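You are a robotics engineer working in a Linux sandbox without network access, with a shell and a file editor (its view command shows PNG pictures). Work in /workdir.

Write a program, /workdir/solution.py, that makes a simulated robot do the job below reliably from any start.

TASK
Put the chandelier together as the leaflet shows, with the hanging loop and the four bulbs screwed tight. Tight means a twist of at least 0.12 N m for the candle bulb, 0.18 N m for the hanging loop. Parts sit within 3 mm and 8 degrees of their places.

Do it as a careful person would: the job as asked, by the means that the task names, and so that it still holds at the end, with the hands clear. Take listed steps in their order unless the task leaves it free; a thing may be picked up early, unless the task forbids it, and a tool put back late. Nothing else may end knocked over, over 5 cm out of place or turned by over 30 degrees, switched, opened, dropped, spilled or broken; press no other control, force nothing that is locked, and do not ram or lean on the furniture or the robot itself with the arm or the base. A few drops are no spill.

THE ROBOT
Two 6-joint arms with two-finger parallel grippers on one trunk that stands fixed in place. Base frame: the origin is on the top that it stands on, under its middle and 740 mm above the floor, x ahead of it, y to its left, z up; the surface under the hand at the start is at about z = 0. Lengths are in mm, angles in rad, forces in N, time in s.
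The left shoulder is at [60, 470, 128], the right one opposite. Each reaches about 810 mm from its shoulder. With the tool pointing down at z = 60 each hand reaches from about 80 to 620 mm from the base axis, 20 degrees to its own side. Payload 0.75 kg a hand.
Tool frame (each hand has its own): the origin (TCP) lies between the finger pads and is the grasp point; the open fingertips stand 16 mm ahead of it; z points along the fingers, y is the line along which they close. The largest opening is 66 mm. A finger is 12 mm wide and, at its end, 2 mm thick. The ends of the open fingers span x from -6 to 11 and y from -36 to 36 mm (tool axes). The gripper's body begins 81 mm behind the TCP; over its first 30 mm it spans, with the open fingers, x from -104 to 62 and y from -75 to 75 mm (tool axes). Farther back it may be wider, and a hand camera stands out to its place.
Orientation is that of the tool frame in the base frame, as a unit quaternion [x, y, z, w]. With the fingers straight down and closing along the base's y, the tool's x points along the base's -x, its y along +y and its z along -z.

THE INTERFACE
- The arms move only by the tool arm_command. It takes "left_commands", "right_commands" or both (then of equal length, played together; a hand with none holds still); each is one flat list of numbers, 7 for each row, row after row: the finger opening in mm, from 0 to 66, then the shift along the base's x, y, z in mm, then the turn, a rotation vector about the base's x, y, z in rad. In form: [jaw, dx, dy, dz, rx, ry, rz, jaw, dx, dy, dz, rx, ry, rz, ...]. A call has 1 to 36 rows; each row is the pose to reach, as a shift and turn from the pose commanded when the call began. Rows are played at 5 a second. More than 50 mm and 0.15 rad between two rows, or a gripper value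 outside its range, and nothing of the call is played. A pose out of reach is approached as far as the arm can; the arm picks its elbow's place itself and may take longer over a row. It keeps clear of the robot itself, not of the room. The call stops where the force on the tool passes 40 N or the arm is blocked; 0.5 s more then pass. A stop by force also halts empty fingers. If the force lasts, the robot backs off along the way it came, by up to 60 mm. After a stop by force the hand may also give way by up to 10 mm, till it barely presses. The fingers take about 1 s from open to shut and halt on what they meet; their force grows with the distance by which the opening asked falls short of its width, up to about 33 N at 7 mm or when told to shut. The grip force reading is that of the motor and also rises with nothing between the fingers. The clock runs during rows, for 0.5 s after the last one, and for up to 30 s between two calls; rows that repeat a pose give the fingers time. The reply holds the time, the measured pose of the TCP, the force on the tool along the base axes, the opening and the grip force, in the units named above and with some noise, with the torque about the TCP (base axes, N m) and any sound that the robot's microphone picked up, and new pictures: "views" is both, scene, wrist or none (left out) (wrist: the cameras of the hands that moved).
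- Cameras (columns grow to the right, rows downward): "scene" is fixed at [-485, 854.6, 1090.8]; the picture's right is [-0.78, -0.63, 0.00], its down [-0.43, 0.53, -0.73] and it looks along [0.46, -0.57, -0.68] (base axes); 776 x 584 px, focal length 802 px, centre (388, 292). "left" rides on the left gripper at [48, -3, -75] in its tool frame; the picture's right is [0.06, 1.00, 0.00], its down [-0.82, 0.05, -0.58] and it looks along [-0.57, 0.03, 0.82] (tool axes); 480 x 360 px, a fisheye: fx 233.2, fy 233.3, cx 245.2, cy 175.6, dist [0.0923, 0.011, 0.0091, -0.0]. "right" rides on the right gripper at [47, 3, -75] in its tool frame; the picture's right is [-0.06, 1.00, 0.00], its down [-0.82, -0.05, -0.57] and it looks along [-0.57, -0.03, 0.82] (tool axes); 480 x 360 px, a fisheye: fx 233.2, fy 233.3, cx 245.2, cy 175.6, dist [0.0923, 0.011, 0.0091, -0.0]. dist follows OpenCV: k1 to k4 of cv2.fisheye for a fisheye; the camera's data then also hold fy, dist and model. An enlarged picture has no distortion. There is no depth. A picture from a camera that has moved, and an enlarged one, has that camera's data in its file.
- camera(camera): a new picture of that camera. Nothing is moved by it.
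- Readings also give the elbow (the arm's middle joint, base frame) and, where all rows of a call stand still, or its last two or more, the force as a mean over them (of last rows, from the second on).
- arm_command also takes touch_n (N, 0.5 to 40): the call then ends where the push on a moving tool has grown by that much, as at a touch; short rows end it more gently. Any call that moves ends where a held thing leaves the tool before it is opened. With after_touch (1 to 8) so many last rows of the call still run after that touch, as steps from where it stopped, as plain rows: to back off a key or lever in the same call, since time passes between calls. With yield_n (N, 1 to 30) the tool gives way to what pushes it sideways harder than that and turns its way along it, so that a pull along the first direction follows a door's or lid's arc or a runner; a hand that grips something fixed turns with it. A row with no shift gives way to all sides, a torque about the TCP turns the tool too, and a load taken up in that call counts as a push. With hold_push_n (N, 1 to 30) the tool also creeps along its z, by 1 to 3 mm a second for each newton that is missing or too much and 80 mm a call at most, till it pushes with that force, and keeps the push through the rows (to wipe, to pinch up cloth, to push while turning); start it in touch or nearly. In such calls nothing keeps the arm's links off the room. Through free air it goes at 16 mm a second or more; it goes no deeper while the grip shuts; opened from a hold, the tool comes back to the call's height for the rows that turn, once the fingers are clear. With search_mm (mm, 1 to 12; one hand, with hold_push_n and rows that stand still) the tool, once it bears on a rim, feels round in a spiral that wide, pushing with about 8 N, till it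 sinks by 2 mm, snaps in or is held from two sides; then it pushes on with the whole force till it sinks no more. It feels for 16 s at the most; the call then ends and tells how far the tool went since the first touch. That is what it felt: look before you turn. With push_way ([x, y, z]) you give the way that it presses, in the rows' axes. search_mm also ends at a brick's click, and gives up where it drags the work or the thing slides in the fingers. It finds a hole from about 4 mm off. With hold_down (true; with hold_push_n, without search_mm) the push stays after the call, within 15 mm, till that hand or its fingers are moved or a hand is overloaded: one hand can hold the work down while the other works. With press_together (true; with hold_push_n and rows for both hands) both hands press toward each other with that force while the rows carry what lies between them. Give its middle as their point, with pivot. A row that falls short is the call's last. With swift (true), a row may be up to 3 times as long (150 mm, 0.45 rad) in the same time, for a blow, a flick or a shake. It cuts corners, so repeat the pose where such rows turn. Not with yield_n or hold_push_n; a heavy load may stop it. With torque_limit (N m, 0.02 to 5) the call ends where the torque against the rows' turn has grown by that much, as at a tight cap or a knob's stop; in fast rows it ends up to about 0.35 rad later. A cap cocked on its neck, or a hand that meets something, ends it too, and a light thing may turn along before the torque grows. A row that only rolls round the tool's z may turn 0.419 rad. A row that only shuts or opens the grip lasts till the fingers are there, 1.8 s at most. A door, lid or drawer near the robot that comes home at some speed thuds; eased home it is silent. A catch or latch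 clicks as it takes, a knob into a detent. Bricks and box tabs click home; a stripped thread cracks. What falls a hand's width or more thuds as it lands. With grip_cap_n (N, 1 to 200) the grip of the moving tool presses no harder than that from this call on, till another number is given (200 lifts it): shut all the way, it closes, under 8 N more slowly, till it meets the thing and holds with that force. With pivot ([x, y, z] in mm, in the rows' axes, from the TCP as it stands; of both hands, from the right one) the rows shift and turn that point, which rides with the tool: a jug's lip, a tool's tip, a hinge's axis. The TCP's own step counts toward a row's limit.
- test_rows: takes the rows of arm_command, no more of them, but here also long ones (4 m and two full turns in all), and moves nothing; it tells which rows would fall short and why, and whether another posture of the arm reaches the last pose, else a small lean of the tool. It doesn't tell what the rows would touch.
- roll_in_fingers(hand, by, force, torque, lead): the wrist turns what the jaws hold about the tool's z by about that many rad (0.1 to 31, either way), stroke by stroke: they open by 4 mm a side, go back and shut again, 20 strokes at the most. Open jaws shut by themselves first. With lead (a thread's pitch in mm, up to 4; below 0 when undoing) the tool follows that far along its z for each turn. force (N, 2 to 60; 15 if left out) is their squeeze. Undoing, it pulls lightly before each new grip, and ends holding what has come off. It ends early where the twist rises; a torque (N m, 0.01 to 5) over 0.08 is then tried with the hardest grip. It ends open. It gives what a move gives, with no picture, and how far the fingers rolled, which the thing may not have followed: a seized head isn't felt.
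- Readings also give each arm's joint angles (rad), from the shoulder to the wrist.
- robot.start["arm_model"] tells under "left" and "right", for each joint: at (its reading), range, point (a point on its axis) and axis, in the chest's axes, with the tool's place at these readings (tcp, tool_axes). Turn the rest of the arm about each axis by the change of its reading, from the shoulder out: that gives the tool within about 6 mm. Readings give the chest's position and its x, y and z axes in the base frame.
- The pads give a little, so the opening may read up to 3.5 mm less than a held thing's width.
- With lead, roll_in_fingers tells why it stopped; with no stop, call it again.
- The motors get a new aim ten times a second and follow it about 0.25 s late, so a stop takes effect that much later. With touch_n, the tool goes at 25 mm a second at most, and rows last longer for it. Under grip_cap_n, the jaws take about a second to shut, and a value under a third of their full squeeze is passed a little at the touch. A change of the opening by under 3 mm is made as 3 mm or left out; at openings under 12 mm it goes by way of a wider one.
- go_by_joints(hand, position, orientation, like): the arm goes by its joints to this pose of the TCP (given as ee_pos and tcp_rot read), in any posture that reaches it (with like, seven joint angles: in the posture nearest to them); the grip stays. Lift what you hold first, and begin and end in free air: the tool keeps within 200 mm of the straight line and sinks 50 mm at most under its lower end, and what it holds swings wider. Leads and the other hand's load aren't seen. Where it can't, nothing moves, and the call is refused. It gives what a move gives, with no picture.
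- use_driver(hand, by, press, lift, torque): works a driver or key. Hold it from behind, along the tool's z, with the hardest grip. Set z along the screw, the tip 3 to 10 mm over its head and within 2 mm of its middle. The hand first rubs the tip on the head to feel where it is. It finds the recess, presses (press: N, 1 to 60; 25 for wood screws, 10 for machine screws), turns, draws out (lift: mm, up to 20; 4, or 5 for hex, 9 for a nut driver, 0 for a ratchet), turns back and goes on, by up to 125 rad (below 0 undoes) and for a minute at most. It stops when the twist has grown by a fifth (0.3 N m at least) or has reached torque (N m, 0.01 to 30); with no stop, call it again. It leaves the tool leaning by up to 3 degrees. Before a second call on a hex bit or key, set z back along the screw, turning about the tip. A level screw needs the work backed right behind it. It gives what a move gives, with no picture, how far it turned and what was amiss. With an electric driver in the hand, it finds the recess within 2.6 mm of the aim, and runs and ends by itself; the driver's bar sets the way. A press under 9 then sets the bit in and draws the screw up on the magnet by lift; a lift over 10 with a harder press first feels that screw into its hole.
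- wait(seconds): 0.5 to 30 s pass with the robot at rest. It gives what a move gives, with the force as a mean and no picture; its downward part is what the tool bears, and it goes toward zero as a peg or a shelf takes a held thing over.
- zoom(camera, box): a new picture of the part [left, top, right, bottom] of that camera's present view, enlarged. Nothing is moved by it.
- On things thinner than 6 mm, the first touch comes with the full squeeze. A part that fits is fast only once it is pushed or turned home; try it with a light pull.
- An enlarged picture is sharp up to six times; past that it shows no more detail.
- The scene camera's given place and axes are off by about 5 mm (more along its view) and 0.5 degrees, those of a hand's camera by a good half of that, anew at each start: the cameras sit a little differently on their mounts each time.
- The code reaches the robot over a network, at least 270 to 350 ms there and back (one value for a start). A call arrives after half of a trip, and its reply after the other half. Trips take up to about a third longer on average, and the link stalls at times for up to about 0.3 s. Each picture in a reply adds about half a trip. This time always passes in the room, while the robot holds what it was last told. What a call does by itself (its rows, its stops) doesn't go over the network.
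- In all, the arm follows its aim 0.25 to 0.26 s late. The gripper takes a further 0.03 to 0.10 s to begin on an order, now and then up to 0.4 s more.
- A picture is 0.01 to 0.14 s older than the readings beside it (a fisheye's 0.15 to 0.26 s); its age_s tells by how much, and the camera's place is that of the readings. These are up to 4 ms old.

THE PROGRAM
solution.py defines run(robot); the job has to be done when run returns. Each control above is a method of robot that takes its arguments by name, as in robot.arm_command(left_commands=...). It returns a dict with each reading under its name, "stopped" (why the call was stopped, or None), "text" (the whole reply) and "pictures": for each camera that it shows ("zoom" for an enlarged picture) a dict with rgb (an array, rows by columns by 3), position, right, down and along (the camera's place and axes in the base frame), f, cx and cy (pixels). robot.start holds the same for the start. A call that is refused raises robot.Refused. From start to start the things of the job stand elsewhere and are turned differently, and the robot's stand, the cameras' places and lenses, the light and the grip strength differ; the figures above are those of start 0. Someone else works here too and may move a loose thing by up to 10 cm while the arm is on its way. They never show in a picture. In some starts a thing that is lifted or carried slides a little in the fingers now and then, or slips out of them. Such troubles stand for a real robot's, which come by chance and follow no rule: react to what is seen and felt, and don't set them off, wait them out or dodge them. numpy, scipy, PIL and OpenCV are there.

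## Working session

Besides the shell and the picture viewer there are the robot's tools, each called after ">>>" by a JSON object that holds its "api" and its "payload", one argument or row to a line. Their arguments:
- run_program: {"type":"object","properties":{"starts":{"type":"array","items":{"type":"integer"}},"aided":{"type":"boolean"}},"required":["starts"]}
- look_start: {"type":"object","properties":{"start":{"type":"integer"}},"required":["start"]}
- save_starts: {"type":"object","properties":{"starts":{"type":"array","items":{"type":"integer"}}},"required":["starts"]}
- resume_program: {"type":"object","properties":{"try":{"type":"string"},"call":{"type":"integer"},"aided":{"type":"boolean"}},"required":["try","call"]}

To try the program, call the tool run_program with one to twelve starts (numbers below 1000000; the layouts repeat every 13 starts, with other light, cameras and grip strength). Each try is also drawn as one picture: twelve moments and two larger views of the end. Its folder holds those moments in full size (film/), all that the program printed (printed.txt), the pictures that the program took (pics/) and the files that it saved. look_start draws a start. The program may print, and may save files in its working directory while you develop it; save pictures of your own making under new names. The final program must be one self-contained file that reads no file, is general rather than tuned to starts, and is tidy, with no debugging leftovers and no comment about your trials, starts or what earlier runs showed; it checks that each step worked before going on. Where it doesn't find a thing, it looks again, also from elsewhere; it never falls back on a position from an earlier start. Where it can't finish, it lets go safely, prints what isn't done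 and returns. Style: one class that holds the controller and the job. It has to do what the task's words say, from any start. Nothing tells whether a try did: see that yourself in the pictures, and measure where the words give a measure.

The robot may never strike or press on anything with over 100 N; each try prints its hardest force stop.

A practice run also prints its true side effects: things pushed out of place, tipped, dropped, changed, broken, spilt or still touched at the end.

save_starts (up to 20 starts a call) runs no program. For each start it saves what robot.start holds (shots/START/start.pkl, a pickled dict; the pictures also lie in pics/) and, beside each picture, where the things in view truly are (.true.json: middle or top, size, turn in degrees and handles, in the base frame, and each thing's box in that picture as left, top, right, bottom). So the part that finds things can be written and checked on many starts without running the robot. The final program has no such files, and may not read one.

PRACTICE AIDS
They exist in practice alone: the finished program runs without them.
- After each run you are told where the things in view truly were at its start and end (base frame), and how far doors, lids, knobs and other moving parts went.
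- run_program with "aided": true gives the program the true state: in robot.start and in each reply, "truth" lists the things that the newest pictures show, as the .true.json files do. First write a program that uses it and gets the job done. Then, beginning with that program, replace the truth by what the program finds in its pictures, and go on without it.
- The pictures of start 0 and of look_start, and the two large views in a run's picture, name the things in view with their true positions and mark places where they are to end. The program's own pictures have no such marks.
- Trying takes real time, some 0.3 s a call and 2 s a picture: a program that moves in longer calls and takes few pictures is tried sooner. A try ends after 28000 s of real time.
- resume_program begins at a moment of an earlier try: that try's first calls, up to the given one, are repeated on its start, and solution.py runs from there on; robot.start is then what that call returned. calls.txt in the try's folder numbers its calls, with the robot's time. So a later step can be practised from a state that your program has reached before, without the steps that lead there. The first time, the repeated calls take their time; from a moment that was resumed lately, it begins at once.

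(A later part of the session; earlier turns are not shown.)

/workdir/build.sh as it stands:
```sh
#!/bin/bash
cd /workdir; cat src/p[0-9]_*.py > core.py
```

```bash
cd /workdir && cat src/p8* src/p9*
```

```text
    # ------------------------------------------------------------ Planning

    def over(self, seat, height):
        """The point at this height on a seat's axis."""
        return apply(self.where(seat.parent) @ seat.place, height * UP)

    def around(self, point, without=()):
        """The obstacles other than those that stand at this point."""
        cylinders = self.obstacles(without)
        return cylinders[np.linalg.norm(cylinders[:, :2] - point[:2], axis=1) > 8]

    def grip_pose(self, kind, position, heading, lean):
        """The tool's pose when it grips a part of this kind that stands at this position."""
        axes, grip = hand_axes(heading, lean), GRIPS[kind]
        return pose(position + grip.height * UP - axes @ grip.point, axes)

    def crowding(self, arm, tool, opening, cylinders, margin=0):
        """How poor a pose is, by its nearness to things and to the limits of the arm."""
        stretch = self.stretch(arm, tool)
        swing = abs(np.angle(-complex(*tool[:2, 0]) / complex(*stretch[:2])))
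        if np.linalg.norm(stretch) > REACH - 2 or swing > 2.75:
            return np.inf
        gaps = self.gaps(tool, opening, cylinders) - margin
        return (np.inf if gaps.min() < 0 else np.exp(-gaps / 7).sum() + 0.02 * swing ** 2
                + np.exp((np.linalg.norm(stretch) - REACH) / 15) + np.exp((150 - np.linalg.norm(stretch[:2])) / 25))

    def stances(self, arm, kind, position, lean, rise, opening, cylinders, headings=HEADINGS, slant=False):
        """The ways to grip a part at this position and 'rise' higher up, as (cost, heading), best first."""
        found = []
        for heading in headings:
            tool = self.grip_pose(kind, position, heading, lean)
            cost = self.crowding(arm, drawn_back(tool, rise) if slant else raised(tool, rise), opening, cylinders)
            found.append((cost + self.crowding(arm, tool, opening, cylinders) if cost < np.inf else cost, heading))
        return sorted(entry for entry in found if entry[0] < np.inf)

    def grips(self, arm, part, lean):
        """The ways to pick a part up. The fingers have to pass on either side of the loop's ring."""
        place, headings, grip = self.where(part), HEADINGS, GRIPS[part.kind]
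        if part.kind == "loop":
            headings = np.arctan2(place[1, 0], place[0, 0]) + np.linspace(-0.5, 0.5, 9) + np.c_[[0, np.pi]]
        return self.stances(arm, part.kind, place[:3, 3], lean, self.hover(part.kind), min(grip.width + 16, OPEN),
                            self.obstacles([part]), np.ravel(headings), lean < 0)

    def approach(self, plan, height):
        """The tool's pose at this height above its grip on the part. A hand that leans backward,
        to keep off the arm's own foot, comes in along its fingers."""
        tool = self.grip_pose(plan.part.kind, self.where(plan.part)[:3, 3], plan.heading, plan.lean)
        return drawn_back(tool, height) if plan.lean < 0 else raised(tool, height)

    def hover(self, kind):
        """How far above its grip the hand waits for a look at a part."""
        return max(apply(piece.place, piece.rims)[:, 2].max() for piece in PIECES[kind]) - GRIPS[kind].height + 35

    def deliveries(self, arm, seat, lean):
        """The ways to bring a part down onto a seat."""
        grip = GRIPS[seat.kind]
        position = self.over(seat, seat.rest + grip.drop)
        return self.stances(arm, seat.kind, position, lean, seat.entry + 20 - seat.rest - grip.drop,
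                            min(grip.width + 8, OPEN), self.around(position, [arm]))

    def plan(self, parts, seat):
        """The best way to take one of these parts to a seat, or None."""
        plans = []
        for arm in self.arms:
            for lean in LEANS:
                for delivery, _ in self.deliveries(arm, seat, lean)[:1]:
                    plans += [Record(cost=cost + delivery + (1.5 if lean > 0 else 4) * lean ** 2, arm=arm, part=part,
                                     lean=lean, heading=heading)
                              for part in parts for cost, heading in self.grips(arm, part, lean)[:5]]
        for plan in sorted(plans, key=lambda entry: entry.cost)[:40]:
            inward = pose(-3 * unit((self.where(plan.part)[:3, 3] - plan.arm.points[1]) * [1, 1, 0]))
            heights = np.linspace(self.hover(plan.part.kind), -3, 8)
            if self.allowed(plan.arm, [inward @ self.approach(plan, height) for height in heights]):
                return plan
        return None

    def free_spots(self, part):
        """Seats on the bare table, the roomiest and nearest first."""
        spots = np.mgrid[20:400:20, -400:401:20, 0:1].reshape(3, -1).T.astype(float)
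        feet = np.min([np.linalg.norm((spots - arm.points[1])[:, :2], axis=1) for arm in self.arms], axis=0)
        room = np.minimum(self.room(spots, self.obstacles([part])), feet - 150)
        order = np.argsort(0.03 * np.linalg.norm(spots - self.where(part)[:3, 3], axis=1) - np.minimum(room, 70))
        return [Record(kind=part.kind, parent=None, place=pose(spots[k]), entry=15.0, rest=0.0)
                for k in order if room[k] > 40]

    def watch(self, arm, target):
        """Takes a hand to where its camera sees from the side what the other hand does at this
        point. Tells whether there is such a place."""
        limbs, here, options = self.limbs(self.other(arm)), self.where(arm), []
        cylinders = np.vstack([self.obstacles(self.arms), limbs + [0, 0, 0, -200, 200]])
        screens = np.vstack([self.around(target, self.arms), limbs])
        for distance, swing, lean in SIDE_VIEWS:
            tool = self.view_pose(arm, target, distance, swing, lean, 1.1 - lean)
            cost = self.crowding(arm, tool, OPEN, cylinders, 25)
            if cost < np.inf:
                sight = target + np.linspace(60 / distance, 1, 24)[:, None] * ((tool @ arm.mount)[:3, 3] - target)
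                options.append((cost + np.exp((15 - self.room(sight, screens).min()) / 10) + distance / 300
                                + np.linalg.norm((tool - here)[:3, 3]) / 1500, tool))
        for _, tool in sorted(options, key=lambda entry: entry[0])[:12]:
            if self.allowed(arm, [tool]):
                arm.order = OPEN
                self.travel(arm, tool, False)
                return True
        return False

    # ------------------------------------------------------------ Handling

    def pick(self, plan):
        """Picks a part up from the table."""
        arm, part, grip = plan.arm, plan.part, GRIPS[plan.part.kind]
        rise = self.hover(part.kind)
        arm.order = OPEN
        self.travel(arm, self.approach(plan, rise))
        self.doubt(part, [3, 3, 0, 0, 0, 0.1 * (part.kind == "loop")])
        self.look(arm)
        self.look_at(part, arm)
        arm.order = min(grip.width + 16, OPEN)
        self.settle(arm, self.approach(plan, rise - 12), 2)
        self.slide(arm, self.approach(plan, 6), 8)
        self.settle(arm, self.approach(plan, 0), 1.5)
        self.doubt(part, [1, 1, 0, 0, 0, 0])
        self.look_at(part, arm)
        self.settle(arm, self.approach(plan, 0), 0.8)
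        self.set_fingers(arm, 0, grip.force, 8)
        self.take_hold(arm, part)
        tool = raised(self.where(arm), 4)
        self.move(arm, [tool, *line(tool, drawn_back(tool, rise - 12) if plan.lean < 0 else raised(tool, 20), 6)])
        self.look_at(part, arm)

    def look_at(self, part, arm):
        """A close look at a part, which has to be there. If it is not, it counts as missing."""
        place = self.where(part)[:3, 3]
        self.look(arm, place + GRIPS[part.kind].height * UP, 75)
        if part.seen < 0.35:
            if part.parent is None:
                part.pose, part.last = None, place
            raise Setback(f"the {part.kind} is not where it was expected")

    def holds(self, arm, kind):
        """Whether the fingers have shut on something as wide as a part of this kind."""
        return arm.order == 0 and -6 < arm.opening - GRIPS[kind].width < 2

    def take_hold(self, arm, part):
        """The fingers have centred the part between them."""
        if not self.holds(arm, part.kind):
            raise Setback(f"the fingers did not shut on the {part.kind}")
        held = inverse(self.where(arm)) @ self.where(part)
        axis, centre = held[:3, 2], apply(held, GRIPS[part.kind].height * UP)
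        axes = turn(np.cross(axis, unit(axis * [1, 0, 1]))) @ held[:3, :3]
        held = pose(centre * [1, 0, 1] - GRIPS[part.kind].height * axes[:, 2], axes)
        self.assume(part, arm, held, [1.5, 0.3, 1.5, 0.01, 0.04, 0.03 * (part.kind == "loop")])
        arm.load = part

    def carry_pose(self, arm, position, heading):
        """The tool's pose that holds its load upright at this position."""
        axis = arm.load.pose[:3, 2]
        axes = hand_axes(heading, np.arctan2(-axis[0], -axis[2]))
        axes = turn(np.cross(axes @ axis, UP)) @ axes
        return pose(position - axes @ arm.load.pose[:3, 3], axes)

    def look_closely(self, arms, target, bodies):
        """Looks at a point with each of these hands. Tells whether each body was seen by one of them."""
        seen = []
        for arm in arms:
            self.look(arm, target, 65)
            seen.append([body.seen for body in bodies])
        return np.max(seen, axis=0).min() > 0.35

    def enter(self, arm, seat, goal, eyes):
        """Brings the load onto the top of its rod or post. goal(height) is the tool's pose for it."""
        part, depth = arm.load, min(seat.entry - seat.rest + 1, 8)
        for attempt in range(5):
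            self.doubt(part, [2, 0.1, 2, 0.005, 0.08, 0.03 * (part.kind == "loop")])
            self.doubt(self.frame, [1, 1, 0, 0, 0, 0.01])
            if not self.look_closely(eyes, self.over(seat, seat.entry + 15), [part, self.frame]):
                raise Setback(f"the {part.kind} or its seat is not where it was expected")
            self.settle(arm, goal(seat.entry + 6), 1.0)
            self.look_closely(eyes, self.over(seat, seat.entry + 10), [part])
            aside = pose(turn(2.1 * attempt * UP)[0] * (attempt > 1))
            self.settle(arm, aside @ goal(seat.entry + 6), 0.6)
            self.sink(arm, apply(aside, self.over(seat, seat.entry - depth)), depth - 4)
            self.doubt(part, [1, 0.1, 1.5, 0.005, 0.06, 0])
            self.doubt(self.frame, [0.7, 0.7, 0, 0, 0, 0.007])
            seen = self.look_closely(eyes, self.over(seat, seat.entry + 5), [part])
            x, y, z = apply(inverse(self.frame.pose @ seat.place), self.where(part)[:3, 3])
            if seen and np.hypot(x, y) < 2.5 and z < seat.entry - 2.5:
                return
            self.press(arm, raised(self.where(arm), 20), 5)
        raise Setback(f"the {part.kind} does not go onto its seat")

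    def put(self, arm, seat):
        """Sets the load down on a seat and makes sure that it sits there."""
        part, grip, axis = arm.load, GRIPS[seat.kind], arm.load.pose[:3, 2]
        ways = self.deliveries(arm, seat, np.arctan2(-axis[0], -axis[2]))
        if not ways:
            raise Setback(f"the {part.kind} cannot be brought to its seat as it is held")

        def goal(height):
            return self.carry_pose(arm, self.over(seat, height), ways[0][1])

        eyes = [arm]
        self.travel(arm, goal(seat.entry + 20))
        if seat.parent is not None:
            eyes += [self.other(arm)] * self.watch(self.other(arm), self.over(seat, seat.entry + 10))
            self.enter(arm, seat, goal, eyes)
        self.press(arm, goal(seat.rest + grip.drop), 5, touch_n=18)
        if self.where(part)[2, 3] > self.over(seat, seat.rest + grip.drop + 10)[2]:
            raise Setback(f"the {part.kind} sticks on its way down")
        self.sink(arm, self.over(seat, seat.rest + grip.drop), 2)
        self.let_go(arm, seat)
        self.slide(arm, raised(self.where(arm), max(seat.entry - seat.rest, self.hover(part.kind) - 20) + 20), 10)
        seen = self.look_closely(eyes, self.over(seat, seat.rest + 25), [part])
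        if not seen or np.linalg.norm(self.where(part)[:3, 3] - self.over(seat, seat.rest)) > 3 + 5 * (seat.parent is None):
            raise Setback(f"the {part.kind} does not sit as it should")

    def let_go(self, arm, seat):
        part, held = arm.load, inverse(self.where(seat.parent)) @ self.where(arm.load)
        self.set_fingers(arm, min(GRIPS[part.kind].width + 8, OPEN))
        place = pose(apply(seat.place, seat.rest * UP), turn(np.arctan2(held[1, 0], held[0, 0]) * UP))
        self.assume(part, seat.parent, place, [1, 1, 2, 0.02, 0.02, 0.05 * (part.kind == "loop")])
        self.doubt(self.frame, [1, 1, 0, 0, 0, 0.01])
        arm.load, seat.part = None, part

    # ------------------------------------------------------------ Screwing

    def steady_frame(self, arm):
        """Grips a post, clear of where the other hand turns above the rod."""
        options = []
        for post in POSTS:
            foot = (self.frame.pose @ post)[:3, 3]
            for lean in (0.4, -0.2, -0.4):
                for cost, heading in self.stances(arm, "post", foot, lean, 50, 44, self.around(foot)):
                    balls = apply(inverse(self.frame.pose) @ self.grip_pose("post", foot, heading, lean), HAND_BALLS[:, :3])
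                    gaps = np.hypot(np.maximum(np.hypot(*balls.T[:2]) - 110, 0), np.maximum(235 - balls[:, 2], 0))
                    options.append((cost + np.exp((25 + HAND_BALLS[:, 3] - gaps) / 10).sum(), post, heading, lean))
        if not options:
            raise Setback("no post of the frame can be held")
        _, post, heading, lean = min(options, key=lambda entry: entry[0])

        def goal(height):
            return raised(self.grip_pose("post", (self.frame.pose @ post)[:3, 3], heading, lean), height)

        arm.order = 44
        self.travel(arm, goal(55))
        if not self.look_closely([arm], goal(0)[:3, 3], [self.frame]):
            raise Setback("the frame is not where it was expected")
        self.settle(arm, goal(45), 2)
        self.slide(arm, goal(0), 8)
        self.settle(arm, goal(0), 0.8)
        self.set_fingers(arm, 0, GRIPS["post"].force, 8)
        if not self.holds(arm, "post"):
            raise Setback("the fingers did not shut on the post")

    def withdraw(self, arm, opening):
        """Opens the fingers and lifts them clear of what they stood around."""
        self.set_fingers(arm, opening)
        self.slide(arm, raised(self.where(arm), 65), 10)

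    def stroke_arc(self, arm, seat):
        """The headings at which a stroke begins and ends. The fingers have to stand on either side of the loop's ring."""
        end = self.azimuth(arm, self.over(seat, 0)) - STROKE / 2
        if seat.kind == "loop":
            ring = self.where(seat.part)[:2, 0]
            return end + STROKE - (end + STROKE - np.arctan2(ring[1], ring[0])) % np.pi, end
        return end + STROKE, end

    def screwing_arm(self, seat):
        """The arm that can best turn the part on this seat."""
        position, costs = self.over(seat, seat.rest), []
        for arm in self.arms:
            headings = self.azimuth(arm, position) + np.linspace(-STROKE / 2, STROKE / 2, 9)
            ways = self.stances(arm, seat.kind, position, 0, self.hover(seat.kind), SCREW_OPENING,
                                self.around(position), headings)
            costs.append(sum(cost for cost, _ in ways) if len(ways) == len(headings) else np.inf)
        if min(costs) == np.inf:
            raise Setback(f"no arm can turn the {seat.kind}")
        return self.arms[np.argmin(costs)]

    def screw_pose(self, seat, heading, rise=0.0):
        return self.grip_pose(seat.kind, self.over(seat, seat.part.pose[2, 3] + rise), heading, 0)

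    def heading(self, arm, near):
        """The heading of a hand, within half a turn of the given one."""
        return near + np.angle(-complex(*self.where(arm)[:2, 0]) / np.exp(1j * near))

    def regrip(self, arm, seat):
        """Turns the open fingers back around the part on a seat, and shuts them on it."""
        part, (start, end) = seat.part, self.stroke_arc(arm, seat)
        headings = np.arange(start, self.heading(arm, end + STROKE / 2), -0.135)[::-1]
        if len(headings) > 1:
            self.move(arm, [self.screw_pose(seat, heading) for heading in headings])
        self.doubt(self.frame, [0.7, 0.7, 0, 0, 0, 0.01])
        if not self.look_closely([arm], self.over(seat, part.pose[2, 3] + 20), [part]):
            raise Setback(f"the {part.kind} is no longer on its seat")
        if part.kind == "loop":
            start += np.angle(np.exp(2j * (self.stroke_arc(arm, seat)[0] - start))) / 2
        self.settle(arm, self.screw_pose(seat, start), 0.8)
        self.set_fingers(arm, 0, GRIPS[part.kind].force, 7)
        if not self.holds(arm, part.kind):
            raise Setback(f"the fingers did not shut on the {part.kind}")
        return start, end

    def wind(self, arm):
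        """Turns the wrist on by a small step and gives the twist that it then reads."""
        return self.send(arm, [arm.aim @ pose(axes=turn(0.03 * UP))] * 2)[arm.name + "_moment"][2]

    def stroke(self, arm, seat, home, friction):
        """Turns the part on a seat as far as the wrist goes, while easing the seat back toward its
        home. Tells whether the part then resists the full twist beyond the wrist's own friction."""
        part, thread, (start, end) = seat.part, THREADS[seat.kind], self.regrip(arm, seat)
        back = home - self.over(seat, 0)
        back *= 2 / max(np.linalg.norm(back), 2)
        angles = np.linspace(0, start - end, int((start - end) / 0.125) + 2)[1:]
        reply = self.drive(arm, [pose(back * angle / angles[-1])
                                 @ self.screw_pose(seat, start - angle, -1 - thread.pitch * angle / (2 * np.pi))
                                 for angle in angles], learn=False, torque_limit=thread.stop)
        tight = "torque" in (reply["stopped"] or "") and any(self.wind(arm) > friction + thread.twist for _ in range(12))
        angle = start - self.heading(arm, end + STROKE / 2)
        self.set_fingers(arm, SCREW_OPENING, rows=4)
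        part.pose = raised(part.pose, -thread.pitch * angle / (2 * np.pi)) @ pose(axes=turn(-angle * UP))
        self.doubt(part, [0.2, 0.2, 0.4, 0.01, 0.01, 0.15 * (part.kind == "loop")])
        return tight and part.pose[2, 3] < thread.home + 2

    def screw(self, seat):
        """Screws the part on a seat down till it is tight. The frame is held against the loop's twist."""
        thread, arm, rise = THREADS[seat.kind], self.screwing_arm(seat), self.hover(seat.kind)
        other, start, home = self.other(arm), self.stroke_arc(arm, seat)[0], self.over(seat, 0)
        if seat.kind == "loop":
            self.steady_frame(other)
        elif np.linalg.norm(self.limbs(other)[:, :2] - home[:2], axis=1).min() < 180:
            self.park(other)
        arm.order = SCREW_OPENING
        self.travel(arm, self.screw_pose(seat, start, rise))
        if not self.look_closely([arm], self.over(seat, seat.rest + 20), [seat.part]):
            raise Setback(f"the {seat.kind} is no longer on its seat")
        friction = np.mean([self.wind(arm) for _ in range(4)][1:])
        self.settle(arm, self.screw_pose(seat, start, rise - 12), 2)
        self.slide(arm, self.screw_pose(seat, start), 8)
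        strokes = round(2 * (seat.rest - thread.home) / thread.pitch) + 8
        if not any(self.stroke(arm, seat, home, friction) for _ in range(strokes)):
            raise Setback(f"the {seat.kind} does not become tight")
        self.withdraw(arm, SCREW_OPENING)
        if seat.kind == "loop":
            self.withdraw(other, 44)

    # ------------------------------------------------------------ The job

    def fetch(self, seat):
        """Picks up a part for this seat and gives the arm that holds it. A part that no arm can
        take there from where it stands is first moved to a better place."""
        for _ in range(3):
            for part in self.missing():
                if part.pose is None and part.kind == seat.kind:
                    self.search(part.last)
            parts = self.loose(seat.kind)
            if not parts:
                raise Setback(f"no {seat.kind} is to be found")
            plan = self.plan(parts, seat)
            if plan is not None:
                self.pick(plan)
                return plan.arm
            for spot in self.free_spots(parts[0])[:40:8]:
                plan = self.plan(parts, spot)
                if plan is not None:
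                    self.pick(plan)
                    self.put(plan.arm, spot)
                    break
        raise Setback(f"no {seat.kind} can be taken to its seat")

    def recover(self):
        """After a setback, notes what has been lost and lifts the hands clear."""
        for arm in self.arms:
            self.read(self.robot.wait(seconds=0.5))
            if arm.load is not None and not self.holds(arm, arm.load.kind):
                arm.load.last = self.where(arm.load)[:3, 3]
                arm.load.pose, arm.load.parent, arm.load = None, None, None
            if arm.load is None:
                self.set_fingers(arm, np.clip(arm.opening + 12, 44, OPEN))
            tool = self.where(arm)
            if tool[2, 3] < 200:
                self.press(arm, drawn_back(tool, 30), 8)

    def complete(self, seat):
        """Does one step of the leaflet, trying again after setbacks."""
        for _ in range(6):
            try:
                if seat.part is None:
                    self.put(next((arm for arm in self.arms if arm.load is not None), None) or self.fetch(seat), seat)
                if seat.kind in THREADS:
                    self.screw(seat)
                seat.done = True
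                return
            except Setback as setback:
                print(f"Setback: {setback}.")
                self.recover()
        raise Setback(f"the {seat.kind} could not be fitted")

    def assemble(self):
        try:
            self.survey()
            for seat in self.seats:
                self.complete(seat)
        except Setback as setback:
            print(f"Giving up: {setback}.")
        for arm in self.arms:
            self.park(arm)
        left = [seat.kind for seat in self.seats if not seat.done]
        print("Not done: " + ", ".join(left) + "." if left else "The chandelier is put together.")


def run(robot):
    Assembler(robot).assemble()
```

```bash
cd /workdir && ./build.sh && python -c "import core" && nproc && free -g && df -h /workdir | tail -1
```

```text
2
               total        used        free      shared  buff/cache   available
Mem:               3           0           3           0           0           3
Swap:              0           0           0
/dev/vda        252G  3.8G   78G   5% /
```

>>> {"api": "run_program", "payload": {
  "starts": [100,101,102,103,104,105,106,107,108,109,110,111],
  "aided": true
}}

```text
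start 100: the program ran to its end; ended at 2442 s after 969 calls; force stops 0; side effects: none; picture: runs/030_start100/film.png
truly, at the start (base frame, mm): drip dish middle [10.0, 116.0, 9.0], turned -95.0 degrees; candle collar middle [250.0, 192.0, 8.0], turned -120.0 degrees; candle sleeve middle [133.0, -180.0, 25.0], turned -72.0 degrees; drip dish middle [45.0, 327.0, 9.0], turned -71.0 degrees; candle collar middle [232.0, 300.0, 8.0], turned -80.0 degrees; candle sleeve middle [155.0, -129.0, 25.0], turned -120.0 degrees; drip dish middle [123.0, 192.0, 9.0], turned -105.0 degrees; candle collar middle [337.0, 317.0, 8.0], turned -98.0 degrees; candle sleeve middle [116.0, -274.0, 25.0], turned -107.0 degrees; drip dish middle [152.0, 304.0, 9.0], turned -83.0 degrees; candle collar middle [184.0, 447.0, 8.0], turned -100.0 degrees; candle sleeve middle [217.0, -344.0, 25.0], turned -106.0 degrees; center vase middle [64.0, -161.0, 34.0], turned -111.0 degrees; neck bead middle [42.0, -281.0, 14.0], turned -113.0 degrees; candle bulb middle [270.0, -166.0, 50.0], turned -90.0 degrees; candle bulb middle [270.0, -232.0, 50.0], turned -90.0 degrees
truly, at the end (base frame, mm): drip dish middle [99.0, 120.0, 51.0], turned -98.0 degrees; candle collar middle [96.0, -56.0, 53.0], turned 177.0 degrees; candle sleeve middle [276.0, 116.0, 86.0], turned -44.0 degrees; drip dish middle [272.0, -60.0, 51.0], turned 108.0 degrees; candle collar middle [100.0, 120.0, 53.0], turned -121.0 degrees; candle sleeve middle [99.0, 120.0, 86.0], turned -142.0 degrees; drip dish middle [275.0, 117.0, 51.0], turned -150.0 degrees; candle collar middle [275.0, 117.0, 53.0], turned 173.0 degrees; candle sleeve middle [95.0, -56.0, 86.0], turned -91.0 degrees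; drip dish middle [96.0, -56.0, 51.0], turned -16.0 degrees; candle collar middle [272.0, -59.0, 53.0], turned -24.0 degrees; candle sleeve middle [272.0, -59.0, 86.0], turned -29.0 degrees; center vase middle [185.0, 29.0, 76.0], turned -43.0 degrees; neck bead middle [186.0, 30.0, 124.0], turned -14.0 degrees; candle bulb middle [272.0, -60.0, 142.0], turned -90.0 degrees; candle bulb middle [95.0, -57.0, 142.0], turned -92.0 degrees
Setback: the collar is not where it was expected.
The chandelier is put together.

start 101: the program ran to its end; ended at 1354 s after 596 calls; force stops 0; side effects: chand sleeve3 is still touched; picture: runs/030_start101/film.png
truly, at the start (base frame, mm): drip dish middle [45.0, 194.0, 9.0], turned -121.0 degrees; candle collar middle [298.0, 184.0, 8.0], turned -111.0 degrees; candle sleeve middle [215.0, -147.0, 25.0], turned -90.0 degrees; drip dish middle [77.0, 281.0, 9.0], turned -84.0 degrees; candle collar middle [365.0, 278.0, 8.0], turned -89.0 degrees; candle sleeve middle [169.0, -142.0, 25.0], turned -59.0 degrees; drip dish middle [171.0, 214.0, 9.0], turned -88.0 degrees; candle collar middle [263.0, 278.0, 8.0], turned -96.0 degrees; candle sleeve middle [203.0, -211.0, 25.0], turned -78.0 degrees; drip dish middle [171.0, 368.0, 9.0], turned -62.0 degrees; candle collar middle [246.0, 369.0, 8.0], turned -67.0 degrees; candle sleeve middle [130.0, -284.0, 25.0], turned -126.0 degrees; center vase middle [100.0, -149.0, 34.0], turned -83.0 degrees; neck bead middle [73.0, -218.0, 14.0], turned -71.0 degrees; candle bulb middle [270.0, -166.0, 50.0], turned -90.0 degrees; candle bulb middle [270.0, -232.0, 50.0], turned -90.0 degrees
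truly, at the end (base frame, mm): drip dish middle [95.0, 113.0, 51.0], turned -91.0 degrees; candle collar middle [274.0, -61.0, 53.0], turned -72.0 degrees; candle sleeve middle [215.0, -147.0, 25.0], turned -90.0 degrees; drip dish middle [95.0, -63.0, 51.0], turned 92.0 degrees; candle collar middle [270.0, 115.0, 53.0], turned -19.0 degrees; candle sleeve middle [169.0, -142.0, 25.0], turned -59.0 degrees; drip dish middle [270.0, 115.0, 51.0], turned 33.0 degrees; candle collar middle [94.0, 114.0, 53.0], turned -126.0 degrees; candle sleeve middle [203.0, -211.0, 25.0], turned -78.0 degrees; drip dish middle [273.0, -61.0, 51.0], turned 57.0 degrees; candle collar middle [97.0, -63.0, 53.0], turned -67.0 degrees; candle sleeve middle [252.0, -427.0, 228.0], turned -84.0 degrees; center vase middle [183.0, 26.0, 76.0], turned -43.0 degrees; neck bead middle [184.0, 26.0, 124.0], turned -135.0 degrees; candle bulb middle [270.0, -166.0, 50.0], turned -90.0 degrees; candle bulb middle [270.0, -232.0, 50.0], turned -90.0 degrees
Setback: the sleeve sticks on its way down.
Setback: the sleeve sticks on its way down.
Setback: the sleeve cannot be brought to its seat as it is held.
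Setback: the sleeve cannot be brought to its seat as it is held.
Setback: the sleeve cannot be brought to its seat as it is held.
Setback: the sleeve cannot be brought to its seat as it is held.
Giving up: the sleeve could not be fitted.
Not done: sleeve, sleeve, sleeve, sleeve, bulb, bulb, bulb, bulb.

start 102: the program ran to its end; ended at 2432 s after 958 calls; force stops 0; side effects: none; picture: runs/030_start102/film.png
truly, at the start (base frame, mm): drip dish middle [8.0, 234.0, 9.0], turned -76.0 degrees; candle collar middle [350.0, 135.0, 8.0], turned -83.0 degrees; candle sleeve middle [217.0, -167.0, 25.0], turned -78.0 degrees; drip dish middle [11.0, 323.0, 9.0], turned -83.0 degrees; candle collar middle [207.0, 340.0, 8.0], turned -87.0 degrees; candle sleeve middle [192.0, -105.0, 25.0], turned -81.0 degrees; drip dish middle [181.0, 224.0, 9.0], turned -61.0 degrees; candle collar middle [269.0, 299.0, 8.0], turned -60.0 degrees; candle sleeve middle [185.0, -307.0, 25.0], turned -64.0 degrees; drip dish middle [138.0, 342.0, 9.0], turned -82.0 degrees; candle collar middle [345.0, 341.0, 8.0], turned -66.0 degrees; candle sleeve middle [199.0, -392.0, 25.0], turned -78.0 degrees; center vase middle [54.0, -170.0, 34.0], turned -103.0 degrees; neck bead middle [114.0, -249.0, 14.0], turned -119.0 degrees; candle bulb middle [270.0, -166.0, 50.0], turned -90.0 degrees; candle bulb middle [270.0, -232.0, 50.0], turned -90.0 degrees
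truly, at the end (base frame, mm): drip dish middle [101.0, 125.0, 51.0], turned -59.0 degrees; candle collar middle [91.0, -53.0, 53.0], turned -66.0 degrees; candle sleeve middle [93.0, -52.0, 86.0], turned 13.0 degrees; drip dish middle [92.0, -51.0, 51.0], turned 82.0 degrees; candle collar middle [269.0, -62.0, 53.0], turned 9.0 degrees; candle sleeve middle [278.0, 115.0, 86.0], turned -93.0 degrees; drip dish middle [278.0, 116.0, 51.0], turned 57.0 degrees; candle collar middle [102.0, 124.0, 53.0], turned -105.0 degrees; candle sleeve middle [101.0, 124.0, 86.0], turned 34.0 degrees; drip dish middle [268.0, -62.0, 51.0], turned -174.0 degrees; candle sleeve middle [269.0, -61.0, 86.0], turned -132.0 degrees; center vase middle [186.0, 32.0, 76.0], turned -127.0 degrees; neck bead middle [185.0, 32.0, 124.0], turned -11.0 degrees; candle bulb middle [269.0, -61.0, 142.0], turned -87.0 degrees; candle bulb middle [92.0, -52.0, 142.0], turned -82.0 degrees; candle bulb middle [102.0, 125.0, 142.0], turned -124.0 degrees
Setback: the right arm was stopped: out of reach.
Setback: the dish is not where it was expected.
The chandelier is put together.

start 103: the program ran to its end; ended at 2465 s after 1009 calls; force stops 0; side effects: none; picture: runs/030_start103/film.png
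truly, at the start (base frame, mm): drip dish middle [70.0, 188.0, 9.0], turned -97.0 degrees; candle collar middle [304.0, 234.0, 8.0], turned -97.0 degrees; candle sleeve middle [159.0, -122.0, 25.0], turned -96.0 degrees; drip dish middle [65.0, 321.0, 9.0], turned -118.0 degrees; candle collar middle [293.0, 297.0, 8.0], turned -86.0 degrees; candle sleeve middle [221.0, -256.0, 25.0], turned -90.0 degrees; drip dish middle [188.0, 215.0, 9.0], turned -86.0 degrees; candle collar middle [261.0, 363.0, 8.0], turned -101.0 degrees; candle sleeve middle [163.0, -214.0, 25.0], turned -55.0 degrees; drip dish middle [160.0, 338.0, 9.0], turned -117.0 degrees; candle collar middle [313.0, 366.0, 8.0], turned -87.0 degrees; candle sleeve middle [198.0, -364.0, 25.0], turned -53.0 degrees; center vase middle [92.0, -128.0, 34.0], turned -112.0 degrees; neck bead middle [131.0, -266.0, 14.0], turned -90.0 degrees; candle bulb middle [270.0, -166.0, 50.0], turned -90.0 degrees; candle bulb middle [270.0, -232.0, 50.0], turned -90.0 degrees
truly, at the end (base frame, mm): drip dish middle [118.0, 137.0, 51.0], turned -118.0 degrees; candle collar middle [290.0, 100.0, 53.0], turned -7.0 degrees; candle sleeve middle [290.0, 98.0, 86.0], turned -107.0 degrees; drip dish middle [252.0, -73.0, 51.0], turned 28.0 degrees; candle collar middle [118.0, 136.0, 53.0], turned -92.0 degrees; candle sleeve middle [252.0, -73.0, 86.0], turned -39.0 degrees; drip dish middle [289.0, 99.0, 51.0], turned 33.0 degrees; candle collar middle [252.0, -73.0, 53.0], turned -63.0 degrees; candle sleeve middle [116.0, 137.0, 86.0], turned -4.0 degrees; drip dish middle [80.0, -36.0, 51.0], turned -78.0 degrees; candle collar middle [79.0, -36.0, 53.0], turned 123.0 degrees; candle sleeve middle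 [80.0, -36.0, 86.0], turned 38.0 degrees; center vase middle [184.0, 31.0, 76.0], turned -84.0 degrees; neck bead middle [185.0, 32.0, 124.0], turned -63.0 degrees; candle bulb middle [252.0, -74.0, 142.0], turned -80.0 degrees; candle bulb middle [79.0, -36.0, 142.0], turned -73.0 degrees
Setback: the bulb is not where it was expected.
The chandelier is put together.

start 104: the program ran to its end; ended at 2383 s after 973 calls; force stops 0; side effects: none; picture: runs/030_start104/film.png
truly, at the start (base frame, mm): drip dish middle [6.0, 237.0, 9.0], turned -91.0 degrees; candle collar middle [268.0, 233.0, 8.0], turned -97.0 degrees; candle sleeve middle [184.0, -143.0, 25.0], turned -89.0 degrees; drip dish middle [91.0, 329.0, 9.0], turned -71.0 degrees; candle collar middle [361.0, 284.0, 8.0], turned -70.0 degrees; candle sleeve middle [199.0, -206.0, 25.0], turned -102.0 degrees; drip dish middle [190.0, 251.0, 9.0], turned -89.0 degrees; candle collar middle [294.0, 308.0, 8.0], turned -88.0 degrees; candle sleeve middle [214.0, -276.0, 25.0], turned -71.0 degrees; drip dish middle [111.0, 226.0, 9.0], turned -100.0 degrees; candle collar middle [323.0, 437.0, 8.0], turned -75.0 degrees; candle sleeve middle [177.0, -390.0, 25.0], turned -122.0 degrees; center vase middle [106.0, -148.0, 34.0], turned -65.0 degrees; neck bead middle [131.0, -305.0, 14.0], turned -86.0 degrees; candle bulb middle [270.0, -166.0, 50.0], turned -90.0 degrees; candle bulb middle [270.0, -232.0, 50.0], turned -90.0 degrees
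truly, at the end (base frame, mm): drip dish middle [284.0, 108.0, 51.0], turned 61.0 degrees; candle collar middle [88.0, -47.0, 53.0], turned 134.0 degrees; candle sleeve middle [285.0, 108.0, 86.0], turned -85.0 degrees; drip dish middle [264.0, -68.0, 51.0], turned 92.0 degrees; candle collar middle [265.0, -68.0, 53.0], turned -44.0 degrees; candle sleeve middle [109.0, 129.0, 86.0], turned -27.0 degrees; drip dish middle [110.0, 129.0, 51.0], turned -165.0 degrees; candle collar middle [110.0, 129.0, 53.0], turned -110.0 degrees; candle sleeve middle [89.0, -46.0, 86.0], turned 34.0 degrees; drip dish middle [89.0, -47.0, 51.0], turned -118.0 degrees; candle collar middle [285.0, 109.0, 53.0], turned -43.0 degrees; candle sleeve middle [264.0, -67.0, 86.0], turned -180.0 degrees; center vase middle [186.0, 31.0, 76.0], turned -31.0 degrees; neck bead middle [186.0, 30.0, 124.0], turned 155.0 degrees; candle bulb middle [264.0, -67.0, 142.0], turned -82.0 degrees; candle bulb middle [89.0, -47.0, 142.0], turned -75.0 degrees
The chandelier is put together.

start 105: the program ran to its end; ended at 2390 s after 949 calls; force stops 0; side effects: none; picture: runs/030_start105/film.png
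truly, at the start (base frame, mm): drip dish middle [42.0, 186.0, 9.0], turned -96.0 degrees; candle collar middle [231.0, 196.0, 8.0], turned -91.0 degrees; candle sleeve middle [144.0, -113.0, 25.0], turned -72.0 degrees; drip dish middle [47.0, 288.0, 9.0], turned -87.0 degrees; candle collar middle [258.0, 275.0, 8.0], turned -93.0 degrees; candle sleeve middle [220.0, -194.0, 25.0], turned -55.0 degrees; drip dish middle [171.0, 212.0, 9.0], turned -88.0 degrees; candle collar middle [279.0, 348.0, 8.0], turned -101.0 degrees; candle sleeve middle [168.0, -262.0, 25.0], turned -64.0 degrees; drip dish middle [174.0, 316.0, 9.0], turned -82.0 degrees; candle collar middle [220.0, 409.0, 8.0], turned -79.0 degrees; candle sleeve middle [156.0, -346.0, 25.0], turned -64.0 degrees; center vase middle [44.0, -185.0, 34.0], turned -112.0 degrees; neck bead middle [103.0, -287.0, 14.0], turned -111.0 degrees; candle bulb middle [270.0, -166.0, 50.0], turned -90.0 degrees; candle bulb middle [270.0, -232.0, 50.0], turned -90.0 degrees
truly, at the end (base frame, mm): drip dish middle [103.0, 119.0, 51.0], turned -78.0 degrees; candle collar middle [94.0, -57.0, 53.0], turned -178.0 degrees; candle sleeve middle [103.0, 119.0, 86.0], turned -140.0 degrees; drip dish middle [270.0, -67.0, 51.0], turned -180.0 degrees; candle collar middle [279.0, 110.0, 53.0], turned 11.0 degrees; candle sleeve middle [269.0, -66.0, 86.0], turned 8.0 degrees; drip dish middle [279.0, 110.0, 51.0], turned -33.0 degrees; candle collar middle [103.0, 119.0, 53.0], turned -158.0 degrees; candle sleeve middle [279.0, 110.0, 86.0], turned 21.0 degrees; drip dish middle [93.0, -56.0, 51.0], turned -57.0 degrees; candle collar middle [270.0, -67.0, 53.0], turned 15.0 degrees; candle sleeve middle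 [93.0, -58.0, 86.0], turned -52.0 degrees; center vase middle [186.0, 27.0, 76.0], turned -85.0 degrees; neck bead middle [187.0, 27.0, 124.0], turned -15.0 degrees; candle bulb middle [270.0, -66.0, 142.0], turned -79.0 degrees; candle bulb middle [94.0, -57.0, 142.0], turned -82.0 degrees
The chandelier is put together.

start 106: the program ran to its end; ended at 2621 s after 1033 calls; force stops 0; side effects: none; picture: runs/030_start106/film.png
truly, at the start (base frame, mm): drip dish middle [14.0, 169.0, 9.0], turned -124.0 degrees; candle collar middle [303.0, 212.0, 8.0], turned -51.0 degrees; candle sleeve middle [286.0, -116.0, 25.0], turned -65.0 degrees; drip dish middle [-14.0, 275.0, 9.0], turned -93.0 degrees; candle collar middle [350.0, 281.0, 8.0], turned -86.0 degrees; candle sleeve middle [124.0, -105.0, 25.0], turned -102.0 degrees; drip dish middle [163.0, 186.0, 9.0], turned -89.0 degrees; candle collar middle [243.0, 243.0, 8.0], turned -61.0 degrees; candle sleeve middle [128.0, -327.0, 25.0], turned -80.0 degrees; drip dish middle [165.0, 297.0, 9.0], turned -62.0 degrees; candle collar middle [396.0, 404.0, 8.0], turned -113.0 degrees; candle sleeve middle [192.0, -284.0, 25.0], turned -81.0 degrees; center vase middle [18.0, -109.0, 34.0], turned -106.0 degrees; neck bead middle [76.0, -204.0, 14.0], turned -91.0 degrees; candle bulb middle [270.0, -166.0, 50.0], turned -90.0 degrees; candle bulb middle [270.0, -232.0, 50.0], turned -90.0 degrees
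truly, at the end (base frame, mm): drip dish middle [290.0, 100.0, 51.0], turned -25.0 degrees; candle collar middle [243.0, 30.0, 8.0], turned 25.0 degrees; candle sleeve middle [256.0, -74.0, 67.0], turned -68.0 degrees; drip dish middle [83.0, -41.0, 51.0], turned 154.0 degrees; candle collar middle [83.0, -41.0, 53.0], turned -162.0 degrees; candle sleeve middle [83.0, -40.0, 86.0], turned -145.0 degrees; drip dish middle [116.0, 133.0, 51.0], turned -80.0 degrees; candle collar middle [116.0, 132.0, 53.0], turned -103.0 degrees; candle sleeve middle [117.0, 133.0, 86.0], turned 47.0 degrees; drip dish middle [179.0, -101.0, 9.0], turned -153.0 degrees; candle collar middle [290.0, 100.0, 53.0], turned -87.0 degrees; candle sleeve middle [291.0, 99.0, 86.0], turned 16.0 degrees; center vase middle [186.0, 29.0, 76.0], turned -87.0 degrees; neck bead middle [187.0, 29.0, 124.0], turned -173.0 degrees; candle bulb middle [257.0, -74.0, 142.0], turned -85.0 degrees; candle bulb middle [83.0, -41.0, 142.0], turned -103.0 degrees
Setback: the collar does not sit as it should.
Setback: the sleeve does not sit as it should.
Setback: the bulb is no longer on its seat.
Setback: the bulb is no longer on its seat.
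Setback: the bulb is no longer on its seat.
Setback: the bulb is no longer on its seat.
Setback: the bulb is no longer on its seat.
Setback: the bulb is no longer on its seat.
Giving up: the bulb could not be fitted.
Not done: bulb.

start 107: the program ran to its end; ended at 2332 s after 932 calls; force stops 0; side effects: none; picture: runs/030_start107/film.png
truly, at the start (base frame, mm): drip dish middle [48.0, 238.0, 9.0], turned -92.0 degrees; candle collar middle [288.0, 191.0, 8.0], turned -68.0 degrees; candle sleeve middle [169.0, -153.0, 25.0], turned -80.0 degrees; drip dish middle [82.0, 334.0, 9.0], turned -88.0 degrees; candle collar middle [275.0, 262.0, 8.0], turned -75.0 degrees; candle sleeve middle [210.0, -225.0, 25.0], turned -87.0 degrees; drip dish middle [201.0, 225.0, 9.0], turned -100.0 degrees; candle collar middle [325.0, 377.0, 8.0], turned -67.0 degrees; candle sleeve middle [131.0, -336.0, 25.0], turned -104.0 degrees; drip dish middle [195.0, 325.0, 9.0], turned -55.0 degrees; candle collar middle [260.0, 428.0, 8.0], turned -52.0 degrees; candle sleeve middle [207.0, -348.0, 25.0], turned -76.0 degrees; center vase middle [84.0, -137.0, 34.0], turned -111.0 degrees; neck bead middle [104.0, -246.0, 14.0], turned -103.0 degrees; candle bulb middle [270.0, -166.0, 50.0], turned -90.0 degrees; candle bulb middle [270.0, -232.0, 50.0], turned -90.0 degrees
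truly, at the end (base frame, mm): drip dish middle [272.0, 118.0, 51.0], turned 48.0 degrees; candle collar middle [272.0, -59.0, 53.0], turned -31.0 degrees; candle sleeve middle [273.0, 118.0, 86.0], turned -62.0 degrees; drip dish middle [272.0, -58.0, 51.0], turned 81.0 degrees; candle collar middle [96.0, 119.0, 53.0], turned -75.0 degrees; candle sleeve middle [96.0, 118.0, 86.0], turned -17.0 degrees; drip dish middle [96.0, 117.0, 51.0], turned -140.0 degrees; candle collar middle [273.0, 119.0, 53.0], turned -16.0 degrees; candle sleeve middle [96.0, -59.0, 86.0], turned -79.0 degrees; drip dish middle [95.0, -59.0, 51.0], turned -36.0 degrees; candle collar middle [96.0, -59.0, 53.0], turned -55.0 degrees; candle sleeve middle [272.0, -58.0, 86.0], turned 14.0 degrees; center vase middle [184.0, 29.0, 76.0], turned -70.0 degrees; neck bead middle [185.0, 30.0, 124.0], turned 8.0 degrees; candle bulb middle [273.0, -59.0, 142.0], turned -74.0 degrees; candle bulb middle [96.0, -59.0, 142.0], turned -90.0 degrees
The chandelier is put together.

start 108: the program ran to its end; ended at 2683 s after 1148 calls; force stops 0; side effects: none; picture: runs/030_start108/film.png
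truly, at the start (base frame, mm): drip dish middle [56.0, 216.0, 9.0], turned -76.0 degrees; candle collar middle [274.0, 168.0, 8.0], turned -90.0 degrees; candle sleeve middle [79.0, -137.0, 25.0], turned -122.0 degrees; drip dish middle [81.0, 316.0, 9.0], turned -65.0 degrees; candle collar middle [270.0, 289.0, 8.0], turned -90.0 degrees; candle sleeve middle [260.0, -111.0, 25.0], turned -62.0 degrees; drip dish middle [183.0, 201.0, 9.0], turned -81.0 degrees; candle collar middle [285.0, 349.0, 8.0], turned -96.0 degrees; candle sleeve middle [73.0, -278.0, 25.0], turned -69.0 degrees; drip dish middle [203.0, 311.0, 9.0], turned -80.0 degrees; candle collar middle [312.0, 454.0, 8.0], turned -63.0 degrees; candle sleeve middle [178.0, -400.0, 25.0], turned -60.0 degrees; center vase middle [8.0, -121.0, 34.0], turned -119.0 degrees; neck bead middle [8.0, -273.0, 14.0], turned -72.0 degrees; candle bulb middle [270.0, -166.0, 50.0], turned -90.0 degrees; candle bulb middle [270.0, -232.0, 50.0], turned -90.0 degrees
truly, at the end (base frame, mm): drip dish middle [96.0, 119.0, 51.0], turned -34.0 degrees; candle collar middle [272.0, -56.0, 53.0], turned -119.0 degrees; candle sleeve middle [271.0, 119.0, 86.0], turned -115.0 degrees; drip dish middle [273.0, -56.0, 51.0], turned 84.0 degrees; candle collar middle [96.0, 119.0, 53.0], turned -86.0 degrees; candle sleeve middle [272.0, -57.0, 86.0], turned -58.0 degrees; drip dish middle [271.0, 119.0, 51.0], turned 38.0 degrees; candle collar middle [96.0, -57.0, 53.0], turned 164.0 degrees; candle sleeve middle [95.0, 119.0, 86.0], turned 158.0 degrees; drip dish middle [96.0, -57.0, 51.0], turned -35.0 degrees; candle collar middle [272.0, 119.0, 53.0], turned -35.0 degrees; candle sleeve middle [96.0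, -57.0, 86.0], turned -18.0 degrees; center vase middle [184.0, 31.0, 76.0], turned -168.0 degrees; neck bead middle [184.0, 31.0, 124.0], turned 10.0 degrees; candle bulb middle [272.0, -57.0, 142.0], turned -80.0 degrees; candle bulb middle [95.0, -57.0, 142.0], turned -84.0 degrees
Setback: the vase or its seat is not where it was expected.
Setback: the dish or its seat is not where it was expected.
Setback: the dish or its seat is not where it was expected.
The chandelier is put together.

start 109: the program ran to its end; ended at 2480 s after 981 calls; force stops 0; side effects: none; picture: runs/030_start109/film.png
truly, at the start (base frame, mm): drip dish middle [58.0, 203.0, 9.0], turned -76.0 degrees; candle collar middle [241.0, 234.0, 8.0], turned -119.0 degrees; candle sleeve middle [200.0, -154.0, 25.0], turned -104.0 degrees; drip dish middle [42.0, 301.0, 9.0], turned -100.0 degrees; candle collar middle [288.0, 291.0, 8.0], turned -91.0 degrees; candle sleeve middle [201.0, -256.0, 25.0], turned -87.0 degrees; drip dish middle [141.0, 189.0, 9.0], turned -101.0 degrees; candle collar middle [218.0, 328.0, 8.0], turned -81.0 degrees; candle sleeve middle [90.0, -242.0, 25.0], turned -101.0 degrees; drip dish middle [154.0, 350.0, 9.0], turned -85.0 degrees; candle collar middle [263.0, 411.0, 8.0], turned -60.0 degrees; candle sleeve middle [157.0, -256.0, 25.0], turned -92.0 degrees; center vase middle [34.0, -149.0, 34.0], turned -62.0 degrees; neck bead middle [107.0, -126.0, 14.0], turned -90.0 degrees; candle bulb middle [270.0, -166.0, 50.0], turned -90.0 degrees; candle bulb middle [270.0, -232.0, 50.0], turned -90.0 degrees
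truly, at the end (base frame, mm): drip dish middle [284.0, 107.0, 51.0], turned -161.0 degrees; candle collar middle [284.0, 107.0, 53.0], turned 20.0 degrees; candle sleeve middle [284.0, 107.0, 86.0], turned -118.0 degrees; drip dish middle [88.0, -46.0, 51.0], turned 103.0 degrees; candle collar middle [108.0, 129.0, 53.0], turned -178.0 degrees; candle sleeve middle [263.0, -68.0, 86.0], turned -23.0 degrees; drip dish middle [109.0, 130.0, 51.0], turned -88.0 degrees; candle collar middle [87.0, -46.0, 53.0], turned 57.0 degrees; candle sleeve middle [109.0, 129.0, 86.0], turned -36.0 degrees; drip dish middle [262.0, -68.0, 51.0], turned 46.0 degrees; candle collar middle [263.0, -69.0, 53.0], turned -4.0 degrees; candle sleeve middle [87.0, -46.0, 86.0], turned 3.0 degrees; center vase middle [186.0, 30.0, 76.0], turned -28.0 degrees; neck bead middle [186.0, 30.0, 124.0], turned -87.0 degrees; candle bulb middle [263.0, -68.0, 142.0], turned -90.0 degrees; candle bulb middle [87.0, -46.0, 142.0], turned -72.0 degrees
Setback: the dish is not where it was expected.
The chandelier is put together.

start 110: the simulator could not run this start; take another

start 111: the program ran to its end; ended at 2414 s after 986 calls; force stops 0; side effects: none; picture: runs/030_start111/film.png
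truly, at the start (base frame, mm): drip dish middle [19.0, 218.0, 9.0], turned -80.0 degrees; candle collar middle [306.0, 172.0, 8.0], turned -81.0 degrees; candle sleeve middle [124.0, -172.0, 25.0], turned -76.0 degrees; drip dish middle [14.0, 326.0, 9.0], turned -69.0 degrees; candle collar middle [243.0, 278.0, 8.0], turned -60.0 degrees; candle sleeve middle [187.0, -106.0, 25.0], turned -102.0 degrees; drip dish middle [137.0, 228.0, 9.0], turned -84.0 degrees; candle collar middle [314.0, 349.0, 8.0], turned -116.0 degrees; candle sleeve middle [105.0, -242.0, 25.0], turned -89.0 degrees; drip dish middle [166.0, 347.0, 9.0], turned -89.0 degrees; candle collar middle [190.0, 432.0, 8.0], turned -128.0 degrees; candle sleeve middle [189.0, -355.0, 25.0], turned -118.0 degrees; center vase middle [60.0, -166.0, 34.0], turned -86.0 degrees; neck bead middle [11.0, -246.0, 14.0], turned -59.0 degrees; candle bulb middle [270.0, -166.0, 50.0], turned -90.0 degrees; candle bulb middle [270.0, -232.0, 50.0], turned -90.0 degrees
truly, at the end (base frame, mm): drip dish middle [284.0, 108.0, 51.0], turned 53.0 degrees; candle collar middle [87.0, -44.0, 53.0], turned -89.0 degrees; candle sleeve middle [110.0, 130.0, 86.0], turned -53.0 degrees; drip dish middle [262.0, -67.0, 51.0], turned 104.0 degrees; candle collar middle [109.0, 130.0, 53.0], turned -95.0 degrees; candle sleeve middle [285.0, 108.0, 86.0], turned -118.0 degrees; drip dish middle [109.0, 131.0, 51.0], turned -100.0 degrees; candle collar middle [284.0, 108.0, 53.0], turned -83.0 degrees; candle sleeve middle [88.0, -45.0, 86.0], turned -87.0 degrees; drip dish middle [87.0, -44.0, 51.0], turned 33.0 degrees; candle collar middle [262.0, -66.0, 53.0], turned -25.0 degrees; candle sleeve middle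 [262.0, -67.0, 86.0], turned -55.0 degrees; center vase middle [187.0, 32.0, 76.0], turned -24.0 degrees; neck bead middle [187.0, 32.0, 124.0], turned 13.0 degrees; candle bulb middle [262.0, -67.0, 142.0], turned -91.0 degrees; candle bulb middle [87.0, -45.0, 142.0], turned -88.0 degrees
The chandelier is put together.
```

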